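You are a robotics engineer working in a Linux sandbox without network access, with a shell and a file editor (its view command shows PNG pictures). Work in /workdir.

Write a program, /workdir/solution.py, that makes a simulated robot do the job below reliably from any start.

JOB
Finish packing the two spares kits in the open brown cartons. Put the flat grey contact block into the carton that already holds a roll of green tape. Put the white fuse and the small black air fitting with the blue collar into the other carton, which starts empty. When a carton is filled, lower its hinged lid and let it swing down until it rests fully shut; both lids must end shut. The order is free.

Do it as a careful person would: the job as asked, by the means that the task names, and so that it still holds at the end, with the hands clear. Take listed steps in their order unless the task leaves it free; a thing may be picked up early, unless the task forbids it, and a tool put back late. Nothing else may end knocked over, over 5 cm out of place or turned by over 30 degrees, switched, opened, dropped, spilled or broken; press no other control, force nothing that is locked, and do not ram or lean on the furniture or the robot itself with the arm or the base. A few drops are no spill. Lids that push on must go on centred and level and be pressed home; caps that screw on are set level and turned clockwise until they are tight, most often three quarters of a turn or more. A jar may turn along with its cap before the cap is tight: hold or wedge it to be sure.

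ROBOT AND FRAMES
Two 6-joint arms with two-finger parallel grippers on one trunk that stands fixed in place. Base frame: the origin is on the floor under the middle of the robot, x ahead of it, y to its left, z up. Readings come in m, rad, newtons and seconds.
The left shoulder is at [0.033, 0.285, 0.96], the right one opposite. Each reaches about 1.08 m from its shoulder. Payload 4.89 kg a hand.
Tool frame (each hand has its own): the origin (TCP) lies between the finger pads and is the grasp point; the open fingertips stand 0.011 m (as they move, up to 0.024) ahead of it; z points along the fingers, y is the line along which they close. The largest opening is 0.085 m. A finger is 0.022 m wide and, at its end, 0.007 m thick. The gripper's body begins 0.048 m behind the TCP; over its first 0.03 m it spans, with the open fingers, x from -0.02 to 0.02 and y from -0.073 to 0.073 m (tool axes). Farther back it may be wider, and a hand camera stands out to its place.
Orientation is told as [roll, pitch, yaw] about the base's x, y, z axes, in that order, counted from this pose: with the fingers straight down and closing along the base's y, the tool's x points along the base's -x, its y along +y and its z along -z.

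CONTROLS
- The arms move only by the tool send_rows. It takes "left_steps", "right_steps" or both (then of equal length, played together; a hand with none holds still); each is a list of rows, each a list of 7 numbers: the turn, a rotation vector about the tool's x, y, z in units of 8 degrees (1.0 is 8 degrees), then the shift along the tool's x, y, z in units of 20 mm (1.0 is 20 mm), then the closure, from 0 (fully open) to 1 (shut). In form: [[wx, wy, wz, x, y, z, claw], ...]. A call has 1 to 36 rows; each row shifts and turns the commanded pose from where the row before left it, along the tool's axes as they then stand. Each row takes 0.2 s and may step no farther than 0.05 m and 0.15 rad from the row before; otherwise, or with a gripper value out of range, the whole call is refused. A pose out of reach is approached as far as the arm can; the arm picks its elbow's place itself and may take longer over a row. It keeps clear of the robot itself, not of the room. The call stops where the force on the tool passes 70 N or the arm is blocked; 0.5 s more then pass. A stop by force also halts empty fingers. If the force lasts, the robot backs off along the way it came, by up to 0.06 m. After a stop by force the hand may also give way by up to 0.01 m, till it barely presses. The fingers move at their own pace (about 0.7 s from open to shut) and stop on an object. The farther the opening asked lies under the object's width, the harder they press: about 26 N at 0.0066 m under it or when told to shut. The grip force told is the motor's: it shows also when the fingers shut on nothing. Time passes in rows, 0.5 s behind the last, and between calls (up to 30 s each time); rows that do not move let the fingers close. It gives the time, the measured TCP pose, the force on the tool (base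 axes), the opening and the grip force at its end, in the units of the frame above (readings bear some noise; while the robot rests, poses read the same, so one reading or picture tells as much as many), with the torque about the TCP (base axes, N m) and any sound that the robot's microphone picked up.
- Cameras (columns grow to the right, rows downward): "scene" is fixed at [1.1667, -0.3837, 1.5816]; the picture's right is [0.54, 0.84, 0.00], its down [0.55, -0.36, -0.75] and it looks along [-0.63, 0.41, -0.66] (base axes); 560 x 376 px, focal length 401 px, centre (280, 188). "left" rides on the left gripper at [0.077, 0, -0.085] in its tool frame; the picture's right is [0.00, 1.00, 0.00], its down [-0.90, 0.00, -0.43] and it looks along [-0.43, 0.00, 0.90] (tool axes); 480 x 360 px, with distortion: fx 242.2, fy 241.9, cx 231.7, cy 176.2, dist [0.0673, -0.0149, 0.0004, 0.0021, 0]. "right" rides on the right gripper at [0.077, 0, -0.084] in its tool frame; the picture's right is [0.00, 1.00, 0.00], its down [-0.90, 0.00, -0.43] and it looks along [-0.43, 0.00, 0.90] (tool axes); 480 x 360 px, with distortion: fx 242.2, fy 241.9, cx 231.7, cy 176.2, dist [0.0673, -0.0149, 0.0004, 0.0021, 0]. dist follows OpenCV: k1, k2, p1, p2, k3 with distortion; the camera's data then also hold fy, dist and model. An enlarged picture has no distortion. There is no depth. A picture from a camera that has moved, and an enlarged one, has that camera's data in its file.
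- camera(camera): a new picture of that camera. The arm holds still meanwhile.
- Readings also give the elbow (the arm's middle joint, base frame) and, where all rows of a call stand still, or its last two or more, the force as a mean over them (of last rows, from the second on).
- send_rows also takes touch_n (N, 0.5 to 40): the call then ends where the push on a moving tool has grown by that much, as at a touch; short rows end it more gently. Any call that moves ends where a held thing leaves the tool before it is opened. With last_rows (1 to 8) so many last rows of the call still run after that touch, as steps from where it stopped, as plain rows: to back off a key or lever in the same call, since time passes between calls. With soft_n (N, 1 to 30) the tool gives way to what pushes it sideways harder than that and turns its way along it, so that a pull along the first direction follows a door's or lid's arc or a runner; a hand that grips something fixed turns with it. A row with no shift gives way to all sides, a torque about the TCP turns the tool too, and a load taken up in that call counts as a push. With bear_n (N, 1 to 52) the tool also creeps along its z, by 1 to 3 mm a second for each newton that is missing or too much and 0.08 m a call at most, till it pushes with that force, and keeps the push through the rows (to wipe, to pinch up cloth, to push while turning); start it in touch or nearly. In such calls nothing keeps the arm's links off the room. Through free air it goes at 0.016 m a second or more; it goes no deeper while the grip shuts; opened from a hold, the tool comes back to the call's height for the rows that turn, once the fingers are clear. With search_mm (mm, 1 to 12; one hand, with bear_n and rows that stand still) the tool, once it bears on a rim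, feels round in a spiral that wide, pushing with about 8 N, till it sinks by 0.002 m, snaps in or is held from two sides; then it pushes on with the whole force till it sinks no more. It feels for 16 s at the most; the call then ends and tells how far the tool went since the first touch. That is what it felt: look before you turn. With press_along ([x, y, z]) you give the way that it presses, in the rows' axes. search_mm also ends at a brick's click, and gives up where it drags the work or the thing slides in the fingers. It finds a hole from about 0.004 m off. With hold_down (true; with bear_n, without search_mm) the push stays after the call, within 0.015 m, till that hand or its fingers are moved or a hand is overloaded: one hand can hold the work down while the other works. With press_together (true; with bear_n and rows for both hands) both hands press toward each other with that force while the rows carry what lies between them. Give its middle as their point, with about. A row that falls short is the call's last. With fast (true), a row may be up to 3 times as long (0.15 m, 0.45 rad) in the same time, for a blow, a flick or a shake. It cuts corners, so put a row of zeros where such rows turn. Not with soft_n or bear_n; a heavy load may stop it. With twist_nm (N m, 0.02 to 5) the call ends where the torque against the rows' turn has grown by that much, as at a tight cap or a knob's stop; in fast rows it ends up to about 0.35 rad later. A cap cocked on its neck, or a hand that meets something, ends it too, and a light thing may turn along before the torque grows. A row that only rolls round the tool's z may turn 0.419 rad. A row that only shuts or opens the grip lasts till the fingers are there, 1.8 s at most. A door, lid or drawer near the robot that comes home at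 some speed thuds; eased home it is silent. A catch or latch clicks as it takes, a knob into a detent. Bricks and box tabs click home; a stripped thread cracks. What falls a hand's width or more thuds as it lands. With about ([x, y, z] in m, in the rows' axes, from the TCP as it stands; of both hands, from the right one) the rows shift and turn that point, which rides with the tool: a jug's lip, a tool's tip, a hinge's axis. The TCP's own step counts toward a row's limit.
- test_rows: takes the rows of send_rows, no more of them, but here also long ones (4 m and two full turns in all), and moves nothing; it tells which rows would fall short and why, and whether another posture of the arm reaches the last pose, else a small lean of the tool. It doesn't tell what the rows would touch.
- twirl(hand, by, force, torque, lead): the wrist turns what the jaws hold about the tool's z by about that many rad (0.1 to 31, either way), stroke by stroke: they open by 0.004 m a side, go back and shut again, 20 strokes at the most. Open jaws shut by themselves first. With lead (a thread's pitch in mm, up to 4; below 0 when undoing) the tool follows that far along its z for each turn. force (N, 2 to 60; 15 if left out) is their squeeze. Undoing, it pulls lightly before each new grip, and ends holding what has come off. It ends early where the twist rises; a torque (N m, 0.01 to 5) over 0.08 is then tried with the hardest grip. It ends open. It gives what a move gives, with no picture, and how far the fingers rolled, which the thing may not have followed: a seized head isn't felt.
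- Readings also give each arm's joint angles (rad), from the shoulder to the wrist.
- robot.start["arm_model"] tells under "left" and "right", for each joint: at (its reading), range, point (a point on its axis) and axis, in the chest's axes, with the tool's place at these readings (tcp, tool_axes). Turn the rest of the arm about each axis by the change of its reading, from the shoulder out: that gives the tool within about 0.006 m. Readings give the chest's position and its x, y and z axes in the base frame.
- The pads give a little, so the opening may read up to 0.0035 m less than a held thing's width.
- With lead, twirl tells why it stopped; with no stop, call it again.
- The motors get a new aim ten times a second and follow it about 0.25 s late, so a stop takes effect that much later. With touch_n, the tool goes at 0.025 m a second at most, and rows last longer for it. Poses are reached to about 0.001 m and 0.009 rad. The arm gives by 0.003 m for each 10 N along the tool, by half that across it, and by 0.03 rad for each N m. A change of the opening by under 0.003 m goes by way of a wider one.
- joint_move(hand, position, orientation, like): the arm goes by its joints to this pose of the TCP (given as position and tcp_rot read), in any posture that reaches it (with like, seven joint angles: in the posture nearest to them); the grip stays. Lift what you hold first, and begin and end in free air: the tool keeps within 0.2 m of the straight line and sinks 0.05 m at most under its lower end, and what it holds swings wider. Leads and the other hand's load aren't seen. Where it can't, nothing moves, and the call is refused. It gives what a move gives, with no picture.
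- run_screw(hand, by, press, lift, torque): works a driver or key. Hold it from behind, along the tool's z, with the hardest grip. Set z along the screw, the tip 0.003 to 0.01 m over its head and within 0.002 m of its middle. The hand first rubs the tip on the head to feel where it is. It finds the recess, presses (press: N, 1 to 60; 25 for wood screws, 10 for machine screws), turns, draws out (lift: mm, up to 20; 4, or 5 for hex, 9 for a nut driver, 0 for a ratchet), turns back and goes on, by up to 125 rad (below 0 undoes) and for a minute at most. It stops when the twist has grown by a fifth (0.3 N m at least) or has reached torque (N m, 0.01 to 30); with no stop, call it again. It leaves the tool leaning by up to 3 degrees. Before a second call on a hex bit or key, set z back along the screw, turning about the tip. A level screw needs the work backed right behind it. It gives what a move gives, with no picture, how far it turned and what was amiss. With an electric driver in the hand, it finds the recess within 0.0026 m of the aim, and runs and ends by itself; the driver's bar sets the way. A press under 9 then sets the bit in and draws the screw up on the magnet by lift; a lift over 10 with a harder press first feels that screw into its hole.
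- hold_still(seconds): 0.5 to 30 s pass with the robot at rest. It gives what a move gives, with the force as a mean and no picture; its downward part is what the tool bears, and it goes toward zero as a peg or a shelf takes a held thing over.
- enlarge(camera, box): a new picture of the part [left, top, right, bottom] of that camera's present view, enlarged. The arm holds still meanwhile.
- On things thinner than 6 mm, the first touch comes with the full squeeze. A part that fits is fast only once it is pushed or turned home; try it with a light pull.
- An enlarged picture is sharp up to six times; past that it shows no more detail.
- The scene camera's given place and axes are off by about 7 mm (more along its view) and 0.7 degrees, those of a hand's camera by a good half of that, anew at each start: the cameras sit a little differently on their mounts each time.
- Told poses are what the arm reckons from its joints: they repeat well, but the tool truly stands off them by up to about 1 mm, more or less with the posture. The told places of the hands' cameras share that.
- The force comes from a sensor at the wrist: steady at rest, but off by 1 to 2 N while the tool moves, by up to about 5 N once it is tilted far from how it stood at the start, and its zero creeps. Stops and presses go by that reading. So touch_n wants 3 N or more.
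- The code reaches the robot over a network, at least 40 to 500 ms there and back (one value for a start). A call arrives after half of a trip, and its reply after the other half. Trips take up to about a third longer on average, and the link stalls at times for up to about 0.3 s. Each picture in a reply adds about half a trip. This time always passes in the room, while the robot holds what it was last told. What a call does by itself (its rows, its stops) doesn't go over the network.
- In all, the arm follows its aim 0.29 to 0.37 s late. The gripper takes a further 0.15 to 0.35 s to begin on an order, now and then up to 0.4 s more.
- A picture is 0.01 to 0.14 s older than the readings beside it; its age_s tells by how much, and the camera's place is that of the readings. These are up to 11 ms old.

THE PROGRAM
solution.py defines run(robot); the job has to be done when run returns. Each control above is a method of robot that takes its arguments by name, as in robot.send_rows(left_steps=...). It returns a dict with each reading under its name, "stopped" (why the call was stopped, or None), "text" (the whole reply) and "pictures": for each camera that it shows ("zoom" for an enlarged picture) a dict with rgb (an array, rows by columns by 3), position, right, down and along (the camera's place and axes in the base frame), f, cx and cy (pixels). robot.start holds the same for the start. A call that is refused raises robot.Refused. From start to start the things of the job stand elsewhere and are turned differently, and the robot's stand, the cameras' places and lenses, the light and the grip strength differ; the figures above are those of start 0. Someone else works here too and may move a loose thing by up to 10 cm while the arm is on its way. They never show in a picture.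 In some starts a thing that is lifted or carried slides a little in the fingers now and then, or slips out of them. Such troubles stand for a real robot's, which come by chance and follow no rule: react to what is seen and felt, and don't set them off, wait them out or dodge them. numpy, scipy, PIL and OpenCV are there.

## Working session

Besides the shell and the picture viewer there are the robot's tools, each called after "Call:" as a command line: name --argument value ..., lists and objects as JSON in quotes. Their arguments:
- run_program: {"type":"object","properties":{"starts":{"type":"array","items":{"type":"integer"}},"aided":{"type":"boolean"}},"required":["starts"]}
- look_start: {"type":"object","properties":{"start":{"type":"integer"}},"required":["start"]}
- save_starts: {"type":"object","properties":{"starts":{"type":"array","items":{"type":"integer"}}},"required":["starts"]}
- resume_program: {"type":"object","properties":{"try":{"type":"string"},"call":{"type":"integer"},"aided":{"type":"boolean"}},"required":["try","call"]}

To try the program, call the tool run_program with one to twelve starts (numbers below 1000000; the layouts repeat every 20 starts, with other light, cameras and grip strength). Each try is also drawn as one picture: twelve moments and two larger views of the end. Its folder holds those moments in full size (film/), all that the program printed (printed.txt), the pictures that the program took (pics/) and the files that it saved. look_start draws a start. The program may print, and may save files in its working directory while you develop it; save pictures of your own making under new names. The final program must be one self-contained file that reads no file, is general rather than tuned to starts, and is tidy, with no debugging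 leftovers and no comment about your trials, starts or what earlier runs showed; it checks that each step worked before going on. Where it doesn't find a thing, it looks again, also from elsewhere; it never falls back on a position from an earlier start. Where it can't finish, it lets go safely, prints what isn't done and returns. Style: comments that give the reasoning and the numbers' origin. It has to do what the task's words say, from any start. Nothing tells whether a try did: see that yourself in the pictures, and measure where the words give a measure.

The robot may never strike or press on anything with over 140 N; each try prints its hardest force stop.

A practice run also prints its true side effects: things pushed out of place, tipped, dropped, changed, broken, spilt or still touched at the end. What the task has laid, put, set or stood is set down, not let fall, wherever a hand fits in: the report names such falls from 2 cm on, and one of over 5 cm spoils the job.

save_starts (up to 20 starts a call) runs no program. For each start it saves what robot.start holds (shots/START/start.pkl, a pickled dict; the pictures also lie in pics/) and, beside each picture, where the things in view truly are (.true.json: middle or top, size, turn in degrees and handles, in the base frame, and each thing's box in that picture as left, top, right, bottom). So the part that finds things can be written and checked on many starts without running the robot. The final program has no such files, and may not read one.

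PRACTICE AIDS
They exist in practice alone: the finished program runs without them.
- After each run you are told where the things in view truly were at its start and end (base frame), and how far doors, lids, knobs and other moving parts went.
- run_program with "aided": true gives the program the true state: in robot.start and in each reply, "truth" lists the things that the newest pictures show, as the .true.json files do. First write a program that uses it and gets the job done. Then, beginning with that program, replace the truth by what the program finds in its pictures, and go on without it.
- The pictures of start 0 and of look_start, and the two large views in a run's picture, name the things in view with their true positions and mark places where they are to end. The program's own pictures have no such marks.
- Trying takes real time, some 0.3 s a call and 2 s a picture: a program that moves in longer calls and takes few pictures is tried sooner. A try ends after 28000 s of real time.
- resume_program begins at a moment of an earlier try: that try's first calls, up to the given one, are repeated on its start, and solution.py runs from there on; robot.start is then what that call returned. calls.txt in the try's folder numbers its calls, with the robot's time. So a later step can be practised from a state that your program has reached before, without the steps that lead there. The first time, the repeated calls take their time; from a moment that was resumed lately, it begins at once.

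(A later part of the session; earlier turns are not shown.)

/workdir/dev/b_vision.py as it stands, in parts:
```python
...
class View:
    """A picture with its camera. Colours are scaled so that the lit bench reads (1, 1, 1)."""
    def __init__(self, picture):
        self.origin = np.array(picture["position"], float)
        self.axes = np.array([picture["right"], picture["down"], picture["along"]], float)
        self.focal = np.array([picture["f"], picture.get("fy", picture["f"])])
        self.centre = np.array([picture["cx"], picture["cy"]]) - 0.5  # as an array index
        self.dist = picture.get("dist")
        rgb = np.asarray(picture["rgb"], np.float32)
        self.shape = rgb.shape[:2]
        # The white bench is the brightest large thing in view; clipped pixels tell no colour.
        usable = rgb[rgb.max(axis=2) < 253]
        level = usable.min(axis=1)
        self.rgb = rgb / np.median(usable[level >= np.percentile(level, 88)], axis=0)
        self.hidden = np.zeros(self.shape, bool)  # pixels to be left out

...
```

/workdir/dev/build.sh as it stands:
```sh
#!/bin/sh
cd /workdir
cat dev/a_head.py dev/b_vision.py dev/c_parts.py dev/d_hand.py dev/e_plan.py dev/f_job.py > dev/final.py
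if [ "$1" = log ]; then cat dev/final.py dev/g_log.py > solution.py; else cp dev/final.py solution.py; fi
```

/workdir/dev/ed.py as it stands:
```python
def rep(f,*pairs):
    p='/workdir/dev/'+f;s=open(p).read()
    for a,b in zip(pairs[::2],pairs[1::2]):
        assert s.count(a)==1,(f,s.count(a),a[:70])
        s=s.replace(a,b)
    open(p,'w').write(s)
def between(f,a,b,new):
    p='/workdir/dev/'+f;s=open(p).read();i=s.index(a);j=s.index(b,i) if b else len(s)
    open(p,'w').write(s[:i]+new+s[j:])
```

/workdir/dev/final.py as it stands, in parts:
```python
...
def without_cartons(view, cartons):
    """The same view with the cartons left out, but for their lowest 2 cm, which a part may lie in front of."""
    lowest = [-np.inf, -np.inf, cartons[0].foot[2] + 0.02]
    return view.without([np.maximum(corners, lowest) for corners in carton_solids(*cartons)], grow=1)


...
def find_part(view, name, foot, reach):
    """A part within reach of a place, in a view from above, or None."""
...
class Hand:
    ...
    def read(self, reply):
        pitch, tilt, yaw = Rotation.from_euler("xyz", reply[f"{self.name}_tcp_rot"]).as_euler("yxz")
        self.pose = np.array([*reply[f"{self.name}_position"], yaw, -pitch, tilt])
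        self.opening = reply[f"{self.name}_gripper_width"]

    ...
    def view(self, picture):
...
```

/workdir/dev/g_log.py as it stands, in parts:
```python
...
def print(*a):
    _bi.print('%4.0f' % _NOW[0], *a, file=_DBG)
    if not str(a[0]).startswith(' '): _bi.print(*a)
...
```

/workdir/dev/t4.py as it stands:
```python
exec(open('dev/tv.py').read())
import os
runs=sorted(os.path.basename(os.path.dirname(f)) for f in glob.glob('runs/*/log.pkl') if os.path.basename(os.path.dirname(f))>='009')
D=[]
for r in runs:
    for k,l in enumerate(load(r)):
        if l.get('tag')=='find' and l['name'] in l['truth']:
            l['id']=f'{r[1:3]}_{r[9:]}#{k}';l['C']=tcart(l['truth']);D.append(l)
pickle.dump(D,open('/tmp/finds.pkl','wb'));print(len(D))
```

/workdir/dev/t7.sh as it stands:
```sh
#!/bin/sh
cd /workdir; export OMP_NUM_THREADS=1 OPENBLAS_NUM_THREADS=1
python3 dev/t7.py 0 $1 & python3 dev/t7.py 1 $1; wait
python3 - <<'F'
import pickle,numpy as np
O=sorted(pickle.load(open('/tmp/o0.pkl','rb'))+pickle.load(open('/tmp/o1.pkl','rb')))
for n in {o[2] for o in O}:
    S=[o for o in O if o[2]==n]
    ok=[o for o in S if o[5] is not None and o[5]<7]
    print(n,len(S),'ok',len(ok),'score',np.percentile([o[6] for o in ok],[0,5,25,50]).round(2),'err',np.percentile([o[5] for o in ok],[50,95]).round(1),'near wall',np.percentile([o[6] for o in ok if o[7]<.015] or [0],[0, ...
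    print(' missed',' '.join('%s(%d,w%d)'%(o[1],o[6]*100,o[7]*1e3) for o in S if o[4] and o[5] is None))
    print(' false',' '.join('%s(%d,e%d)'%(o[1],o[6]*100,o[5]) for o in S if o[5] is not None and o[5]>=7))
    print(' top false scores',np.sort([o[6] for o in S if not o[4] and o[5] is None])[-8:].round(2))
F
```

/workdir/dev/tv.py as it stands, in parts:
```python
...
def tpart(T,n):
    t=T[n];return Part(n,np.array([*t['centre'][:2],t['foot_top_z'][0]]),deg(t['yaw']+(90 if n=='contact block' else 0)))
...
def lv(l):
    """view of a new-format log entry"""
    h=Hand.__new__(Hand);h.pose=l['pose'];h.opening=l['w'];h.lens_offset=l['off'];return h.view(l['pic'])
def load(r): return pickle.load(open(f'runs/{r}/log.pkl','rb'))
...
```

```bash
cd /workdir; python dev/t4.py; echo BEFORE; timeout 250 dev/t7.sh block | cut -c1-600; python - <<'EOF'
exec(open('dev/ed.py').read())
rep('b_vision.py',
'''        # The white bench is the brightest large thing in view; clipped pixels tell no colour.
        usable = rgb[rgb.max(axis=2) < 253]
        level = usable.min(axis=1)
        self.rgb = rgb / np.median(usable[level >= np.percentile(level, 88)], axis=0)
''','''        # The white bench is the brightest large thing in view. Clipped pixels tell no colour,
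        # but their weakest channel, which clips last, still tells how bright it is.
        usable = rgb[rgb.max(axis=2) < 253]
        level = usable.min(axis=1)
        white = np.median(usable[level >= np.percentile(level, 88)], axis=0)
        self.rgb = rgb / white * white.min() / np.percentile(rgb.min(axis=2), 94)
''')
EOF
dev/build.sh; python - <<'EOF'
exec(open('dev/tv.py').read())
print(View(load('028_start1017')[8]['pic']).rgb.dtype)
EOF
echo AFTER; timeout 250 dev/t7.sh block | cut -c1-600; python - <<'EOF'
import pickle
O=sorted(pickle.load(open('/tmp/o0.pkl','rb'))+pickle.load(open('/tmp/o1.pkl','rb')))
print([(o[1][3:],round(float(o[6]),2),o[5] and round(float(o[5]),1)) for o in O if '1017' in o[1] or '1060' in o[1]])
EOF
```

```text
1121
BEFORE
float32
AFTER
[]
```

```bash
cd /workdir; pkill -f dev/t7.py; cat > dev/t24.py <<'EOF'
exec(open('dev/tv.py').read())
D=pickle.load(open('/tmp/finds.pkl','rb'));out=[]
_new=View.__init__
def _old(self,pic):
    _new(self,pic);rgb=np.asarray(pic['rgb'],np.float32);u=rgb[rgb.max(axis=2)<253];lv_=u.min(axis=1)
    self.rgb=rgb/np.median(u[lv_>=np.percentile(lv_,88)],axis=0)
_ms=match_shape;SC=[0]
def match_shape(*a,**k):
    r=_ms(*a,**k);SC.append(r[0]);return r
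ratio=[]
for i,l in list(enumerate(D))[int(sys.argv[1])::2]:
    View.__init__=_new;a=lv(l);View.__init__=_old;b=lv(l);r=a.rgb.mean()/b.rgb.mean();ratio.append(r)
    if abs(r-1)<.02 or not l['C']: continue
    t=tpart(l['truth'],l['name']);row=[l['id'],l['name'][:4],round(float(r),2)]
    for v in(b,a):
        SC.append(0);p=find_part(without_cartons(v,l['C']),l['name'],l['foot'],l['reach'])
        row+=[round(float(SC[-1]),2),p and round(float(np.linalg.norm((p.foot-t.foot)[:2])*1e3),1)]
    if row[4] is not None or row[6] is not None: print(*row,flush=True)
print('ratio',np.percentile(ratio,[0,2,10,50,90,100]))
EOF
export OMP_NUM_THREADS=1 OPENBLAS_NUM_THREADS=1; timeout 550 python dev/t24.py 0 > /tmp/a0 2>&1 & timeout 550 python dev/t24.py 1 > /tmp/a1 2>&1; wait; cat /tmp/a0 /tmp/a1 | sort | head -70
```

```text
11_54#12 cont 0.94 0.8 3.7 0.8 3.7
11_54#16 cont 0.98 0.86 3.7 0.86 3.7
11_54#22 air  0.93 0.0 1.7 0.0 1.7
11_54#29 fuse 0.95 0.65 4.1 0.65 4.2
11_54#30 fuse 0.98 0.63 3.1 0.63 3.1
11_55#20 fuse 0.98 0.64 1.7 0.64 1.7
11_59#25 fuse 0.96 0.68 1.5 0.67 1.6
11_59#26 fuse 0.97 0.62 2.5 0.62 2.5
12_54#22 air  0.93 0.0 2.3 0.0 2.3
12_54#28 air  0.94 0.0 3.0 0.0 3.0
12_54#29 air  0.95 0.0 2.5 0.0 2.4
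12_54#33 fuse 0.96 0.67 4.0 0.67 4.0
12_54#34 fuse 0.94 0.71 2.4 0.71 2.5
12_54#39 fuse 0.94 0.64 2.6 0.64 2.6
12_54#40 fuse 0.93 0.62 1.4 0.62 1.4
12_54#43 fuse 0.96 0.68 1.9 0.68 1.9
12_54#49 fuse 0.94 0.66 1.8 0.66 1.8
12_54#55 fuse 0.98 0.66 1.5 0.66 1.5
12_54#61 fuse 0.94 0.69 2.0 0.69 2.0
12_54#73 fuse 0.93 0.71 2.4 0.71 2.4
12_77#29 air  0.96 0.0 0.7 0.0 0.7
13_54#16 cont 0.95 0.9 2.2 0.89 2.2
13_54#24 air  0.94 0.0 1.9 0.0 1.9
13_54#25 air  0.96 0.0 1.9 0.0 1.9
13_54#30 air  0.96 0.0 2.3 0.0 2.3
13_54#31 air  0.9 0.0 0.9 0.0 0.9
13_54#38 fuse 0.94 0.64 3.1 0.64 3.1
13_54#41 fuse 0.94 0.69 2.0 0.69 2.0
13_54#46 fuse 0.94 0.62 2.8 0.62 2.8
13_54#47 fuse 0.96 0.59 3.4 0.59 3.5
13_54#51 fuse 0.91 0.6 0.7 0.6 0.7
13_54#55 fuse 0.94 0.69 2.5 0.69 2.4
15_108#13 air  0.89 0.0 2.9 0.0 2.9
15_108#25 fuse 0.95 0.7 1.7 0.7 1.7
15_108#26 fuse 0.96 0.64 2.0 0.64 2.0
15_108#5 cont 0.96 0.7 1.9 0.69 1.9
16_108#2 air  0.92 0.0 2.6 0.0 2.5
16_108#3 air  0.97 0.0 0.4 0.0 0.4
17_128#106 fuse 0.98 0.5 2.4 0.5 2.4
17_128#112 fuse 0.94 0.51 5.2 0.51 5.1
17_128#120 fuse 0.97 0.48 3.2 0.5 3.2
17_128#123 fuse 0.95 0.42 3.2 0.42 3.3
17_128#34 air  0.95 0.0 1.6 0.0 1.6
17_128#41 fuse 0.98 0.6 1.2 0.6 1.2
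17_128#75 fuse 0.93 0.49 5.0 0.49 5.0
17_133#52 air  0.97 0.0 1.6 0.0 1.3
28_1017#11 cont 0.91 0.66 1.2 0.67 1.2
28_1017#12 cont 0.84 0.79 4.9 0.79 4.9
28_1017#4 cont 0.88 0.77 3.5 0.77 3.5
28_1017#5 cont 0.87 0.58 5.6 0.7 2.1
28_1017#7 cont 0.91 0.76 3.1 0.76 3.1
28_1017#8 cont 0.77 0.17 None 0.78 4.4
28_1060#16 cont 0.97 0.83 1.7 0.82 1.7
28_1060#28 air  0.98 0.0 1.7 0.0 1.7
ratio [0.77 0.93 0.99 1.   1.   1.01]
ratio [0.87 0.93 0.99 1.   1.   1.01]
```

```bash
cd /workdir; dev/build.sh; awk 'length>120{print FILENAME": "FNR": "length}' solution.py; grep -n -i -E "trial|truth|debug|start [0-9]|earlier run|TODO|open\(" solution.py; wc -l solution.py; md5sum solution.py
```

```text
1288 solution.py
eda7829c5bc2150d3113078b75ad1bf5  solution.py
```

Call:
run_program --starts '[400,401,402,403,404,405,406,407,408,409]'

```text
start 400: the program ran to its end; ended at 208 s after 97 calls; force stops 0; side effects: none; picture: runs/029_start400/film.png
truly, at the start (base frame, m): contact block middle [0.64, 0.03, 0.808], turned -90.0 degrees; mains coil carton top [0.67, 0.2, 0.803], turned 0.0 degrees; mains coil carton lid middle [0.67, 0.309, 0.955], turned to 110.1 degrees (shut 0.0, open 150.0); fuse middle [0.66, -0.07, 0.807], turned -90.0 degrees; low volt carton top [0.65, -0.25, 0.803], turned -180.0 degrees; air fitting middle [0.74, -0.02, 0.811], turned -90.0 degrees; low volt carton lid middle [0.65, -0.359, 0.955], turned to 110.1 degrees (shut 0.0, open 150.0); carton middle [0.67, 0.2, 0.838], turned 0.0 degrees; insulating tape middle [0.67, 0.2, 0.812], turned -90.0 degrees
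truly, at the end (base frame, m): mains coil carton lid middle [0.67, 0.197, 0.878], turned to -0.0 degrees (shut 0.0, open 150.0); fuse middle [0.632, -0.251, 0.81], turned 0.0 degrees; low volt carton top [0.65, -0.25, 0.803], turned -180.0 degrees; air fitting middle [0.681, -0.249, 0.814], turned -90.0 degrees; low volt carton lid middle [0.65, -0.247, 0.878], turned to -0.0 degrees (shut 0.0, open 150.0)
truly, parts that move: mains coil carton lid turns from 0 (shut) to 150 (open) degrees: 110.1 at the start, -0 to 110.1 on the way, -0 at the end; low volt carton lid turns from 0 (shut) to 150 (open) degrees: 110.1 at the start, -0 to 110.1 on the way, -0 at the end; stop button slides from 0 (shut) to 4 (open) mm: -0 at the start, -0 to -0 on the way, -0 at the end; pick button slides from 0 (shut) to 4 (open) mm: -0 at the start, -0 to -0 on the way, -0 at the end; run button slides from 0 (shut) to 4 (open) mm: -0 at the start, -0 to -0 on the way, -0 at the end; lower button slides from 0 (shut) to 4 (open) mm: -0 at the start, -0 to -0 on the way, -0 at the end; test button slides from 0 (shut) to 4 (open) mm: -0 at the start, -0 to -0 on the way, -0 at the end; belt speed dial turns from -60 (shut) to 60 (open) degrees: 0 at the start, 0 to 0 on the way, 0 at the end
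Both kits are packed and shut.

start 401: the program ran to its end; ended at 197 s after 97 calls; force stops 0; side effects: none; picture: runs/029_start401/film.png
truly, at the start (base frame, m): contact block middle [0.64, 0.08, 0.808], turned -90.0 degrees; mains coil carton top [0.67, 0.25, 0.803], turned 0.0 degrees; mains coil carton lid middle [0.67, 0.359, 0.955], turned to 110.1 degrees (shut 0.0, open 150.0); fuse middle [0.66, -0.02, 0.807], turned -90.0 degrees; low volt carton top [0.65, -0.2, 0.803], turned -180.0 degrees; air fitting middle [0.74, 0.03, 0.811], turned -90.0 degrees; low volt carton lid middle [0.65, -0.309, 0.955], turned to 110.1 degrees (shut 0.0, open 150.0); carton middle [0.65, -0.2, 0.838], turned -180.0 degrees
truly, at the end (base frame, m): mains coil carton lid middle [0.67, 0.247, 0.878], turned to -0.0 degrees (shut 0.0, open 150.0); fuse middle [0.634, -0.198, 0.81], turned 0.0 degrees; low volt carton top [0.65, -0.2, 0.803], turned 180.0 degrees; air fitting middle [0.675, -0.198, 0.814], turned -90.0 degrees; low volt carton lid middle [0.65, -0.197, 0.878], turned to -0.0 degrees (shut 0.0, open 150.0)
truly, parts that move: mains coil carton lid turns from 0 (shut) to 150 (open) degrees: 110.1 at the start, -0 to 110.1 on the way, -0 at the end; low volt carton lid turns from 0 (shut) to 150 (open) degrees: 110.1 at the start, -0 to 110.1 on the way, -0 at the end; stop button slides from 0 (shut) to 4 (open) mm: -0 at the start, -0 to -0 on the way, -0 at the end; pick button slides from 0 (shut) to 4 (open) mm: -0 at the start, -0 to -0 on the way, -0 at the end; run button slides from 0 (shut) to 4 (open) mm: -0 at the start, -0 to -0 on the way, -0 at the end; lower button slides from 0 (shut) to 4 (open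) mm: -0 at the start, -0 to -0 on the way, -0 at the end; belt speed dial turns from -60 (shut) to 60 (open) degrees: 0 at the start, 0 to 0 on the way, 0 at the end; test button slides from 0 (shut) to 4 (open) mm: -0 at the start, -0 to -0 on the way, -0 at the end
Both kits are packed and shut.

start 402: the program ran to its end; ended at 291 s after 135 calls; force stops 0; side effects: none; picture: runs/029_start402/film.png
truly, at the start (base frame, m): contact block middle [0.54, -0.02, 0.808], turned -90.0 degrees; mains coil carton top [0.57, 0.15, 0.803], turned 0.0 degrees; mains coil carton lid middle [0.57, 0.258, 0.955], turned to 110.1 degrees (shut 0.0, open 150.0); fuse middle [0.56, -0.12, 0.807], turned -90.0 degrees; low volt carton top [0.55, -0.3, 0.803], turned 180.0 degrees; air fitting middle [0.64, -0.07, 0.811], turned -90.0 degrees; low volt carton lid middle [0.55, -0.409, 0.955], turned to 110.1 degrees (shut 0.0, open 150.0); carton middle [0.57, 0.15, 0.838], turned 0.0 degrees; insulating tape middle [0.57, 0.15, 0.812], turned -90.0 degrees
truly, at the end (base frame, m): mains coil carton lid middle [0.57, 0.147, 0.878], turned to -0.0 degrees (shut 0.0, open 150.0); fuse middle [0.533, -0.295, 0.81], turned 0.0 degrees; low volt carton top [0.55, -0.3, 0.803], turned 180.0 degrees; air fitting middle [0.581, -0.298, 0.814], turned 165.0 degrees; low volt carton lid middle [0.55, -0.297, 0.878], turned to -0.0 degrees (shut 0.0, open 150.0); worn jaw pad middle [0.52, 0.39, 0.802], turned -90.0 degrees; carton middle [0.55, -0.3, 0.838], turned 180.0 degrees; ink pad middle [0.497, 0.618, 0.808], turned -90.0 degrees
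truly, parts that move: mains coil carton lid turns from 0 (shut) to 150 (open) degrees: 110.1 at the start, -0 to 110.1 on the way, -0 at the end; low volt carton lid turns from 0 (shut) to 150 (open) degrees: 110.1 at the start, -0 to 110.1 on the way, -0 at the end; stop button slides from 0 (shut) to 4 (open) mm: -0 at the start, -0 to -0 on the way, -0 at the end; pick button slides from 0 (shut) to 4 (open) mm: -0 at the start, -0 to -0 on the way, -0 at the end; run button slides from 0 (shut) to 4 (open) mm: -0 at the start, -0 to -0 on the way, -0 at the end; lower button slides from 0 (shut) to 4 (open) mm: -0 at the start, -0 to -0 on the way, -0 at the end; test button slides from 0 (shut) to 4 (open) mm: -0 at the start, -0 to -0 on the way, -0 at the end; belt speed dial turns from -60 (shut) to 60 (open) degrees: 0 at the start, 0 to 0 on the way, 0 at the end
The air fitting: it no longer lies where it did.
The fuse: it slipped out of the fingers.
The fuse: it slipped out of the fingers.
Both kits are packed and shut.

start 403: the program ran to its end; ended at 235 s after 105 calls; force stops 0; side effects: none; picture: runs/029_start403/film.png
truly, at the start (base frame, m): contact block middle [0.64, -0.02, 0.808], turned -90.0 degrees; mains coil carton top [0.67, 0.15, 0.803], turned 0.0 degrees; mains coil carton lid middle [0.67, 0.259, 0.955], turned to 110.1 degrees (shut 0.0, open 150.0); fuse middle [0.66, -0.12, 0.807], turned -90.0 degrees; low volt carton top [0.65, -0.3, 0.803], turned -180.0 degrees; air fitting middle [0.74, -0.07, 0.811], turned -90.0 degrees; low volt carton lid middle [0.65, -0.409, 0.955], turned to 110.1 degrees (shut 0.0, open 150.0); carton middle [0.67, 0.15, 0.838], turned 0.0 degrees; insulating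 tape middle [0.67, 0.15, 0.812], turned -90.0 degrees
truly, at the end (base frame, m): mains coil carton lid middle [0.67, 0.147, 0.878], turned to -0.0 degrees (shut 0.0, open 150.0); fuse middle [0.632, -0.3, 0.81], turned 1.0 degrees; low volt carton top [0.65, -0.3, 0.803], turned -180.0 degrees; air fitting middle [0.681, -0.299, 0.814], turned -74.0 degrees; low volt carton lid middle [0.65, -0.297, 0.878], turned to -0.0 degrees (shut 0.0, open 150.0)
truly, parts that move: mains coil carton lid turns from 0 (shut) to 150 (open) degrees: 110.1 at the start, -0 to 110.1 on the way, -0 at the end; low volt carton lid turns from 0 (shut) to 150 (open) degrees: 110.1 at the start, -0 to 110.1 on the way, -0 at the end; stop button slides from 0 (shut) to 4 (open) mm: -0 at the start, -0 to -0 on the way, -0 at the end; pick button slides from 0 (shut) to 4 (open) mm: -0 at the start, -0 to -0 on the way, -0 at the end; run button slides from 0 (shut) to 4 (open) mm: -0 at the start, -0 to -0 on the way, -0 at the end; lower button slides from 0 (shut) to 4 (open) mm: -0 at the start, -0 to -0 on the way, -0 at the end; test button slides from 0 (shut) to 4 (open) mm: -0 at the start, -0 to -0 on the way, -0 at the end; belt speed dial turns from -60 (shut) to 60 (open) degrees: 0 at the start, 0 to 0 on the way, 0 at the end
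The air fitting: it no longer lies where it did.
Both kits are packed and shut.

start 404: the program ran to its end; ended at 208 s after 98 calls; force stops 0; side effects: none; picture: runs/029_start404/film.png
truly, at the start (base frame, m): contact block middle [0.69, -0.02, 0.808], turned -90.0 degrees; mains coil carton top [0.72, 0.15, 0.803], turned 0.0 degrees; mains coil carton lid middle [0.72, 0.258, 0.955], turned to 110.1 degrees (shut 0.0, open 150.0); fuse middle [0.71, -0.12, 0.807], turned -90.0 degrees; low volt carton top [0.7, -0.3, 0.803], turned 180.0 degrees; air fitting middle [0.79, -0.07, 0.811], turned -90.0 degrees; low volt carton lid middle [0.7, -0.409, 0.955], turned to 110.1 degrees (shut 0.0, open 150.0)
truly, at the end (base frame, m): mains coil carton lid middle [0.72, 0.147, 0.878], turned to -0.0 degrees (shut 0.0, open 150.0); fuse middle [0.682, -0.3, 0.81], turned 180.0 degrees; low volt carton top [0.7, -0.3, 0.803], turned 180.0 degrees; air fitting middle [0.729, -0.301, 0.814], turned -90.0 degrees; low volt carton lid middle [0.7, -0.297, 0.878], turned to -0.0 degrees (shut 0.0, open 150.0)
truly, parts that move: mains coil carton lid turns from 0 (shut) to 150 (open) degrees: 110.1 at the start, -0 to 110.1 on the way, -0 at the end; low volt carton lid turns from 0 (shut) to 150 (open) degrees: 110.1 at the start, -0 to 110.1 on the way, -0 at the end; motor connector turns from 0 (shut) to 70 (open) degrees: 0 at the start, 0 to 0 on the way, 0 at the end; pick button slides from 0 (shut) to 4 (open) mm: -0 at the start, -0 to -0 on the way, -0 at the end; stop button slides from 0 (shut) to 4 (open) mm: -0 at the start, -0 to -0 on the way, -0 at the end; lower button slides from 0 (shut) to 4 (open) mm: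 -0 at the start, -0 to -0 on the way, -0 at the end; run button slides from 0 (shut) to 4 (open) mm: -0 at the start, -0 to -0 on the way, -0 at the end; test button slides from 0 (shut) to 4 (open) mm: -0 at the start, -0 to -0 on the way, -0 at the end
Both kits are packed and shut.

start 405: the program ran to its end; ended at 194 s after 98 calls; force stops 0; side effects: none; picture: runs/029_start405/film.png
truly, at the start (base frame, m): contact block middle [0.59, 0.13, 0.808], turned -90.0 degrees; mains coil carton top [0.62, 0.3, 0.803], turned 0.0 degrees; mains coil carton lid middle [0.62, 0.409, 0.955], turned to 110.1 degrees (shut 0.0, open 150.0); fuse middle [0.61, 0.03, 0.807], turned -90.0 degrees; low volt carton top [0.6, -0.15, 0.803], turned -180.0 degrees; air fitting middle [0.69, 0.08, 0.811], turned -90.0 degrees; low volt carton lid middle [0.6, -0.259, 0.955], turned to 110.1 degrees (shut 0.0, open 150.0); lift head middle [0.877, 0.615, 1.189], slid to -0.0 (shut 0.0, open 0.094); carton middle [0.62, 0.3, 0.838], turned 0.0 degrees; contactor middle [0.894, 0.592, 1.072], turned -90.0 degrees; insulating tape middle [0.62, 0.3, 0.812], turned -90.0 degrees; worn jaw pad middle [0.57, 0.54, 0.802], turned -90.0 degrees; motor connector middle [0.851, 0.504, 0.866], turned to 0.0 degrees (shut 0.0, open 70.0)
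truly, at the end (base frame, m): mains coil carton lid middle [0.62, 0.297, 0.878], turned to -0.0 degrees (shut 0.0, open 150.0); fuse middle [0.588, -0.149, 0.81], turned 0.0 degrees; low volt carton top [0.6, -0.15, 0.803], turned -180.0 degrees; air fitting middle [0.631, -0.148, 0.814], turned -90.0 degrees; low volt carton lid middle [0.6, -0.147, 0.878], turned to -0.0 degrees (shut 0.0, open 150.0); worn jaw pad middle [0.57, 0.54, 0.802], turned -90.0 degrees
truly, parts that move: mains coil carton lid turns from 0 (shut) to 150 (open) degrees: 110.1 at the start, -0 to 110.1 on the way, -0 at the end; low volt carton lid turns from 0 (shut) to 150 (open) degrees: 110.1 at the start, -0 to 110.1 on the way, -0 at the end; lift head slides from 0 (shut) to 94 (open) mm: -0 at the start, -0 to -0 on the way, -0 at the end; motor connector turns from 0 (shut) to 70 (open) degrees: 0 at the start, 0 to 0 on the way, 0 at the end; stop button slides from 0 (shut) to 4 (open) mm: -0 at the start, -0 to -0 on the way, -0 at the end; pick button slides from 0 (shut) to 4 (open) mm: -0 at the start, -0 to -0 on the way, -0 at the end; run button slides from 0 (shut) to 4 (open) mm: -0 at the start, -0 to -0 on the way, -0 at the end; lower button slides from 0 (shut) to 4 (open) mm: -0 at the start, -0 to -0 on the way, -0 at the end
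Both kits are packed and shut.

start 406: the program ran to its end; ended at 208 s after 98 calls; force stops 0; side effects: none; picture: runs/029_start406/film.png
truly, at the start (base frame, m): contact block middle [0.54, -0.02, 0.808], turned -90.0 degrees; mains coil carton top [0.57, 0.15, 0.803], turned 0.0 degrees; mains coil carton lid middle [0.57, 0.259, 0.955], turned to 110.1 degrees (shut 0.0, open 150.0); fuse middle [0.56, -0.12, 0.807], turned -90.0 degrees; low volt carton top [0.55, -0.3, 0.803], turned -180.0 degrees; air fitting middle [0.64, -0.07, 0.811], turned -90.0 degrees; low volt carton lid middle [0.55, -0.409, 0.955], turned to 110.1 degrees (shut 0.0, open 150.0); carton middle [0.57, 0.15, 0.838], turned 0.0 degrees; insulating tape middle [0.57, 0.15, 0.812], turned -90.0 degrees; carton middle [0.55, -0.3, 0.838], turned -180.0 degrees; stop button middle [0.72, -0.292, 0.858], slid to -0.0 (shut 0.0, open 0.004); pick button middle [0.72, -0.339, 0.858], slid to -0.0 (shut 0.0, open 0.004); run button middle [0.72, -0.245, 0.858], slid to -0.0 (shut 0.0, open 0.004); lower button middle [0.72, -0.386, 0.858], slid to -0.0 (shut 0.0, open 0.004); worn jaw pad middle [0.52, 0.39, 0.802], turned -90.0 degrees; test button middle [0.72, -0.433, 0.858], slid to -0.0 (shut 0.0, open 0.004)
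truly, at the end (base frame, m): mains coil carton lid middle [0.57, 0.147, 0.878], turned to -0.0 degrees (shut 0.0, open 150.0); fuse middle [0.531, -0.3, 0.81], turned -180.0 degrees; low volt carton top [0.55, -0.3, 0.803], turned -180.0 degrees; air fitting middle [0.581, -0.301, 0.814], turned -89.0 degrees; low volt carton lid middle [0.55, -0.297, 0.878], turned to -0.0 degrees (shut 0.0, open 150.0); worn jaw pad middle [0.52, 0.39, 0.802], turned -90.0 degrees; carton middle [0.55, -0.3, 0.838], turned -180.0 degrees; ink pad middle [0.497, 0.618, 0.808], turned -90.0 degrees
truly, parts that move: mains coil carton lid turns from 0 (shut) to 150 (open) degrees: 110.1 at the start, -0 to 110.1 on the way, -0 at the end; low volt carton lid turns from 0 (shut) to 150 (open) degrees: 110.1 at the start, -0 to 110.1 on the way, -0 at the end; stop button slides from 0 (shut) to 4 (open) mm: -0 at the start, -0 to -0 on the way, -0 at the end; pick button slides from 0 (shut) to 4 (open) mm: -0 at the start, -0 to -0 on the way, -0 at the end; run button slides from 0 (shut) to 4 (open) mm: -0 at the start, -0 to -0 on the way, -0 at the end; lower button slides from 0 (shut) to 4 (open) mm: -0 at the start, -0 to -0 on the way, -0 at the end; test button slides from 0 (shut) to 4 (open) mm: -0 at the start, -0 to -0 on the way, -0 at the end; belt speed dial turns from -60 (shut) to 60 (open) degrees: 0 at the start, 0 to 0 on the way, 0 at the end
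Both kits are packed and shut.

start 407: the program ran to its end; ended at 218 s after 98 calls; force stops 0; side effects: none; picture: runs/029_start407/film.png
truly, at the start (base frame, m): contact block middle [0.69, 0.13, 0.808], turned -90.0 degrees; mains coil carton top [0.72, 0.3, 0.803], turned 0.0 degrees; mains coil carton lid middle [0.72, 0.408, 0.955], turned to 110.1 degrees (shut 0.0, open 150.0); fuse middle [0.71, 0.03, 0.807], turned -90.0 degrees; low volt carton top [0.7, -0.15, 0.803], turned 180.0 degrees; air fitting middle [0.79, 0.08, 0.811], turned -90.0 degrees; low volt carton lid middle [0.7, -0.259, 0.955], turned to 110.1 degrees (shut 0.0, open 150.0)
truly, at the end (base frame, m): mains coil carton lid middle [0.72, 0.297, 0.878], turned to -0.0 degrees (shut 0.0, open 150.0); fuse middle [0.683, -0.15, 0.81], turned 0.0 degrees; low volt carton top [0.7, -0.15, 0.803], turned 180.0 degrees; air fitting middle [0.731, -0.151, 0.814], turned -90.0 degrees; low volt carton lid middle [0.7, -0.147, 0.878], turned to -0.0 degrees (shut 0.0, open 150.0)
truly, parts that move: mains coil carton lid turns from 0 (shut) to 150 (open) degrees: 110.1 at the start, -0 to 110.1 on the way, -0 at the end; low volt carton lid turns from 0 (shut) to 150 (open) degrees: 110.1 at the start, -0 to 110.1 on the way, -0 at the end; motor connector turns from 0 (shut) to 70 (open) degrees: 0 at the start, 0 to 0 on the way, 0 at the end; pick button slides from 0 (shut) to 4 (open) mm: -0 at the start, -0 to -0 on the way, -0 at the end; stop button slides from 0 (shut) to 4 (open) mm: -0 at the start, -0 to -0 on the way, -0 at the end; lower button slides from 0 (shut) to 4 (open) mm: -0 at the start, -0 to -0 on the way, -0 at the end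; run button slides from 0 (shut) to 4 (open) mm: -0 at the start, -0 to -0 on the way, -0 at the end; test button slides from 0 (shut) to 4 (open) mm: -0 at the start, -0 to -0 on the way, -0 at the end
Both kits are packed and shut.

start 408: the program ran to its end; ended at 206 s after 99 calls; force stops 0; side effects: none; picture: runs/029_start408/film.png
truly, at the start (base frame, m): contact block middle [0.59, 0.08, 0.808], turned -90.0 degrees; mains coil carton top [0.62, 0.25, 0.803], turned 0.0 degrees; mains coil carton lid middle [0.62, 0.358, 0.955], turned to 110.1 degrees (shut 0.0, open 150.0); fuse middle [0.61, -0.02, 0.807], turned -90.0 degrees; low volt carton top [0.6, -0.2, 0.803], turned 180.0 degrees; air fitting middle [0.69, 0.03, 0.811], turned -90.0 degrees; low volt carton lid middle [0.6, -0.309, 0.955], turned to 110.1 degrees (shut 0.0, open 150.0)
truly, at the end (base frame, m): mains coil carton lid middle [0.62, 0.247, 0.878], turned to -0.0 degrees (shut 0.0, open 150.0); fuse middle [0.584, -0.199, 0.81], turned 0.0 degrees; low volt carton top [0.6, -0.2, 0.803], turned 180.0 degrees; air fitting middle [0.631, -0.2, 0.814], turned -90.0 degrees; low volt carton lid middle [0.6, -0.197, 0.878], turned to -0.0 degrees (shut 0.0, open 150.0); worn jaw pad middle [0.57, 0.49, 0.802], turned -90.0 degrees
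truly, parts that move: mains coil carton lid turns from 0 (shut) to 150 (open) degrees: 110.1 at the start, -0 to 110.1 on the way, -0 at the end; low volt carton lid turns from 0 (shut) to 150 (open) degrees: 110.1 at the start, -0 to 110.1 on the way, -0 at the end; motor connector turns from 0 (shut) to 70 (open) degrees: 0 at the start, 0 to 0 on the way, 0 at the end; pick button slides from 0 (shut) to 4 (open) mm: -0 at the start, -0 to -0 on the way, -0 at the end; stop button slides from 0 (shut) to 4 (open) mm: -0 at the start, -0 to -0 on the way, -0 at the end; lower button slides from 0 (shut) to 4 (open) mm: -0 at the start, -0 to -0 on the way, -0 at the end; run button slides from 0 (shut) to 4 (open) mm: -0 at the start, -0 to -0 on the way, -0 at the end; test button slides from 0 (shut) to 4 (open) mm: -0 at the start, -0 to -0 on the way, -0 at the end
Both kits are packed and shut.

start 409: the program ran to its end; ended at 196 s after 99 calls; force stops 0; side effects: none; picture: runs/029_start409/film.png
truly, at the start (base frame, m): contact block middle [0.74, -0.07, 0.808], turned -90.0 degrees; mains coil carton top [0.77, 0.1, 0.803], turned 0.0 degrees; mains coil carton lid middle [0.77, 0.209, 0.955], turned to 110.1 degrees (shut 0.0, open 150.0); fuse middle [0.76, -0.17, 0.807], turned -90.0 degrees; low volt carton top [0.75, -0.35, 0.803], turned -180.0 degrees; air fitting middle [0.84, -0.12, 0.811], turned -90.0 degrees; low volt carton lid middle [0.75, -0.459, 0.955], turned to 110.1 degrees (shut 0.0, open 150.0)
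truly, at the end (base frame, m): mains coil carton lid middle [0.77, 0.097, 0.878], turned to -0.0 degrees (shut 0.0, open 150.0); fuse middle [0.733, -0.346, 0.81], turned 180.0 degrees; low volt carton top [0.75, -0.35, 0.803], turned 180.0 degrees; air fitting middle [0.782, -0.347, 0.814], turned -90.0 degrees; low volt carton lid middle [0.75, -0.347, 0.878], turned to -0.0 degrees (shut 0.0, open 150.0)
truly, parts that move: mains coil carton lid turns from 0 (shut) to 150 (open) degrees: 110.1 at the start, -0 to 110.1 on the way, -0 at the end; low volt carton lid turns from 0 (shut) to 150 (open) degrees: 110.1 at the start, -0 to 110.1 on the way, -0 at the end; stop button slides from 0 (shut) to 4 (open) mm: -0 at the start, -0 to -0 on the way, -0 at the end; pick button slides from 0 (shut) to 4 (open) mm: -0 at the start, -0 to -0 on the way, -0 at the end; run button slides from 0 (shut) to 4 (open) mm: -0 at the start, -0 to -0 on the way, -0 at the end; lower button slides from 0 (shut) to 4 (open) mm: -0 at the start, -0 to -0 on the way, -0 at the end; test button slides from 0 (shut) to 4 (open) mm: -0 at the start, -0 to -0 on the way, -0 at the end; belt speed dial turns from -60 (shut) to 60 (open) degrees: 0 at the start, 0 to 0 on the way, 0 at the end
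Both kits are packed and shut.
```

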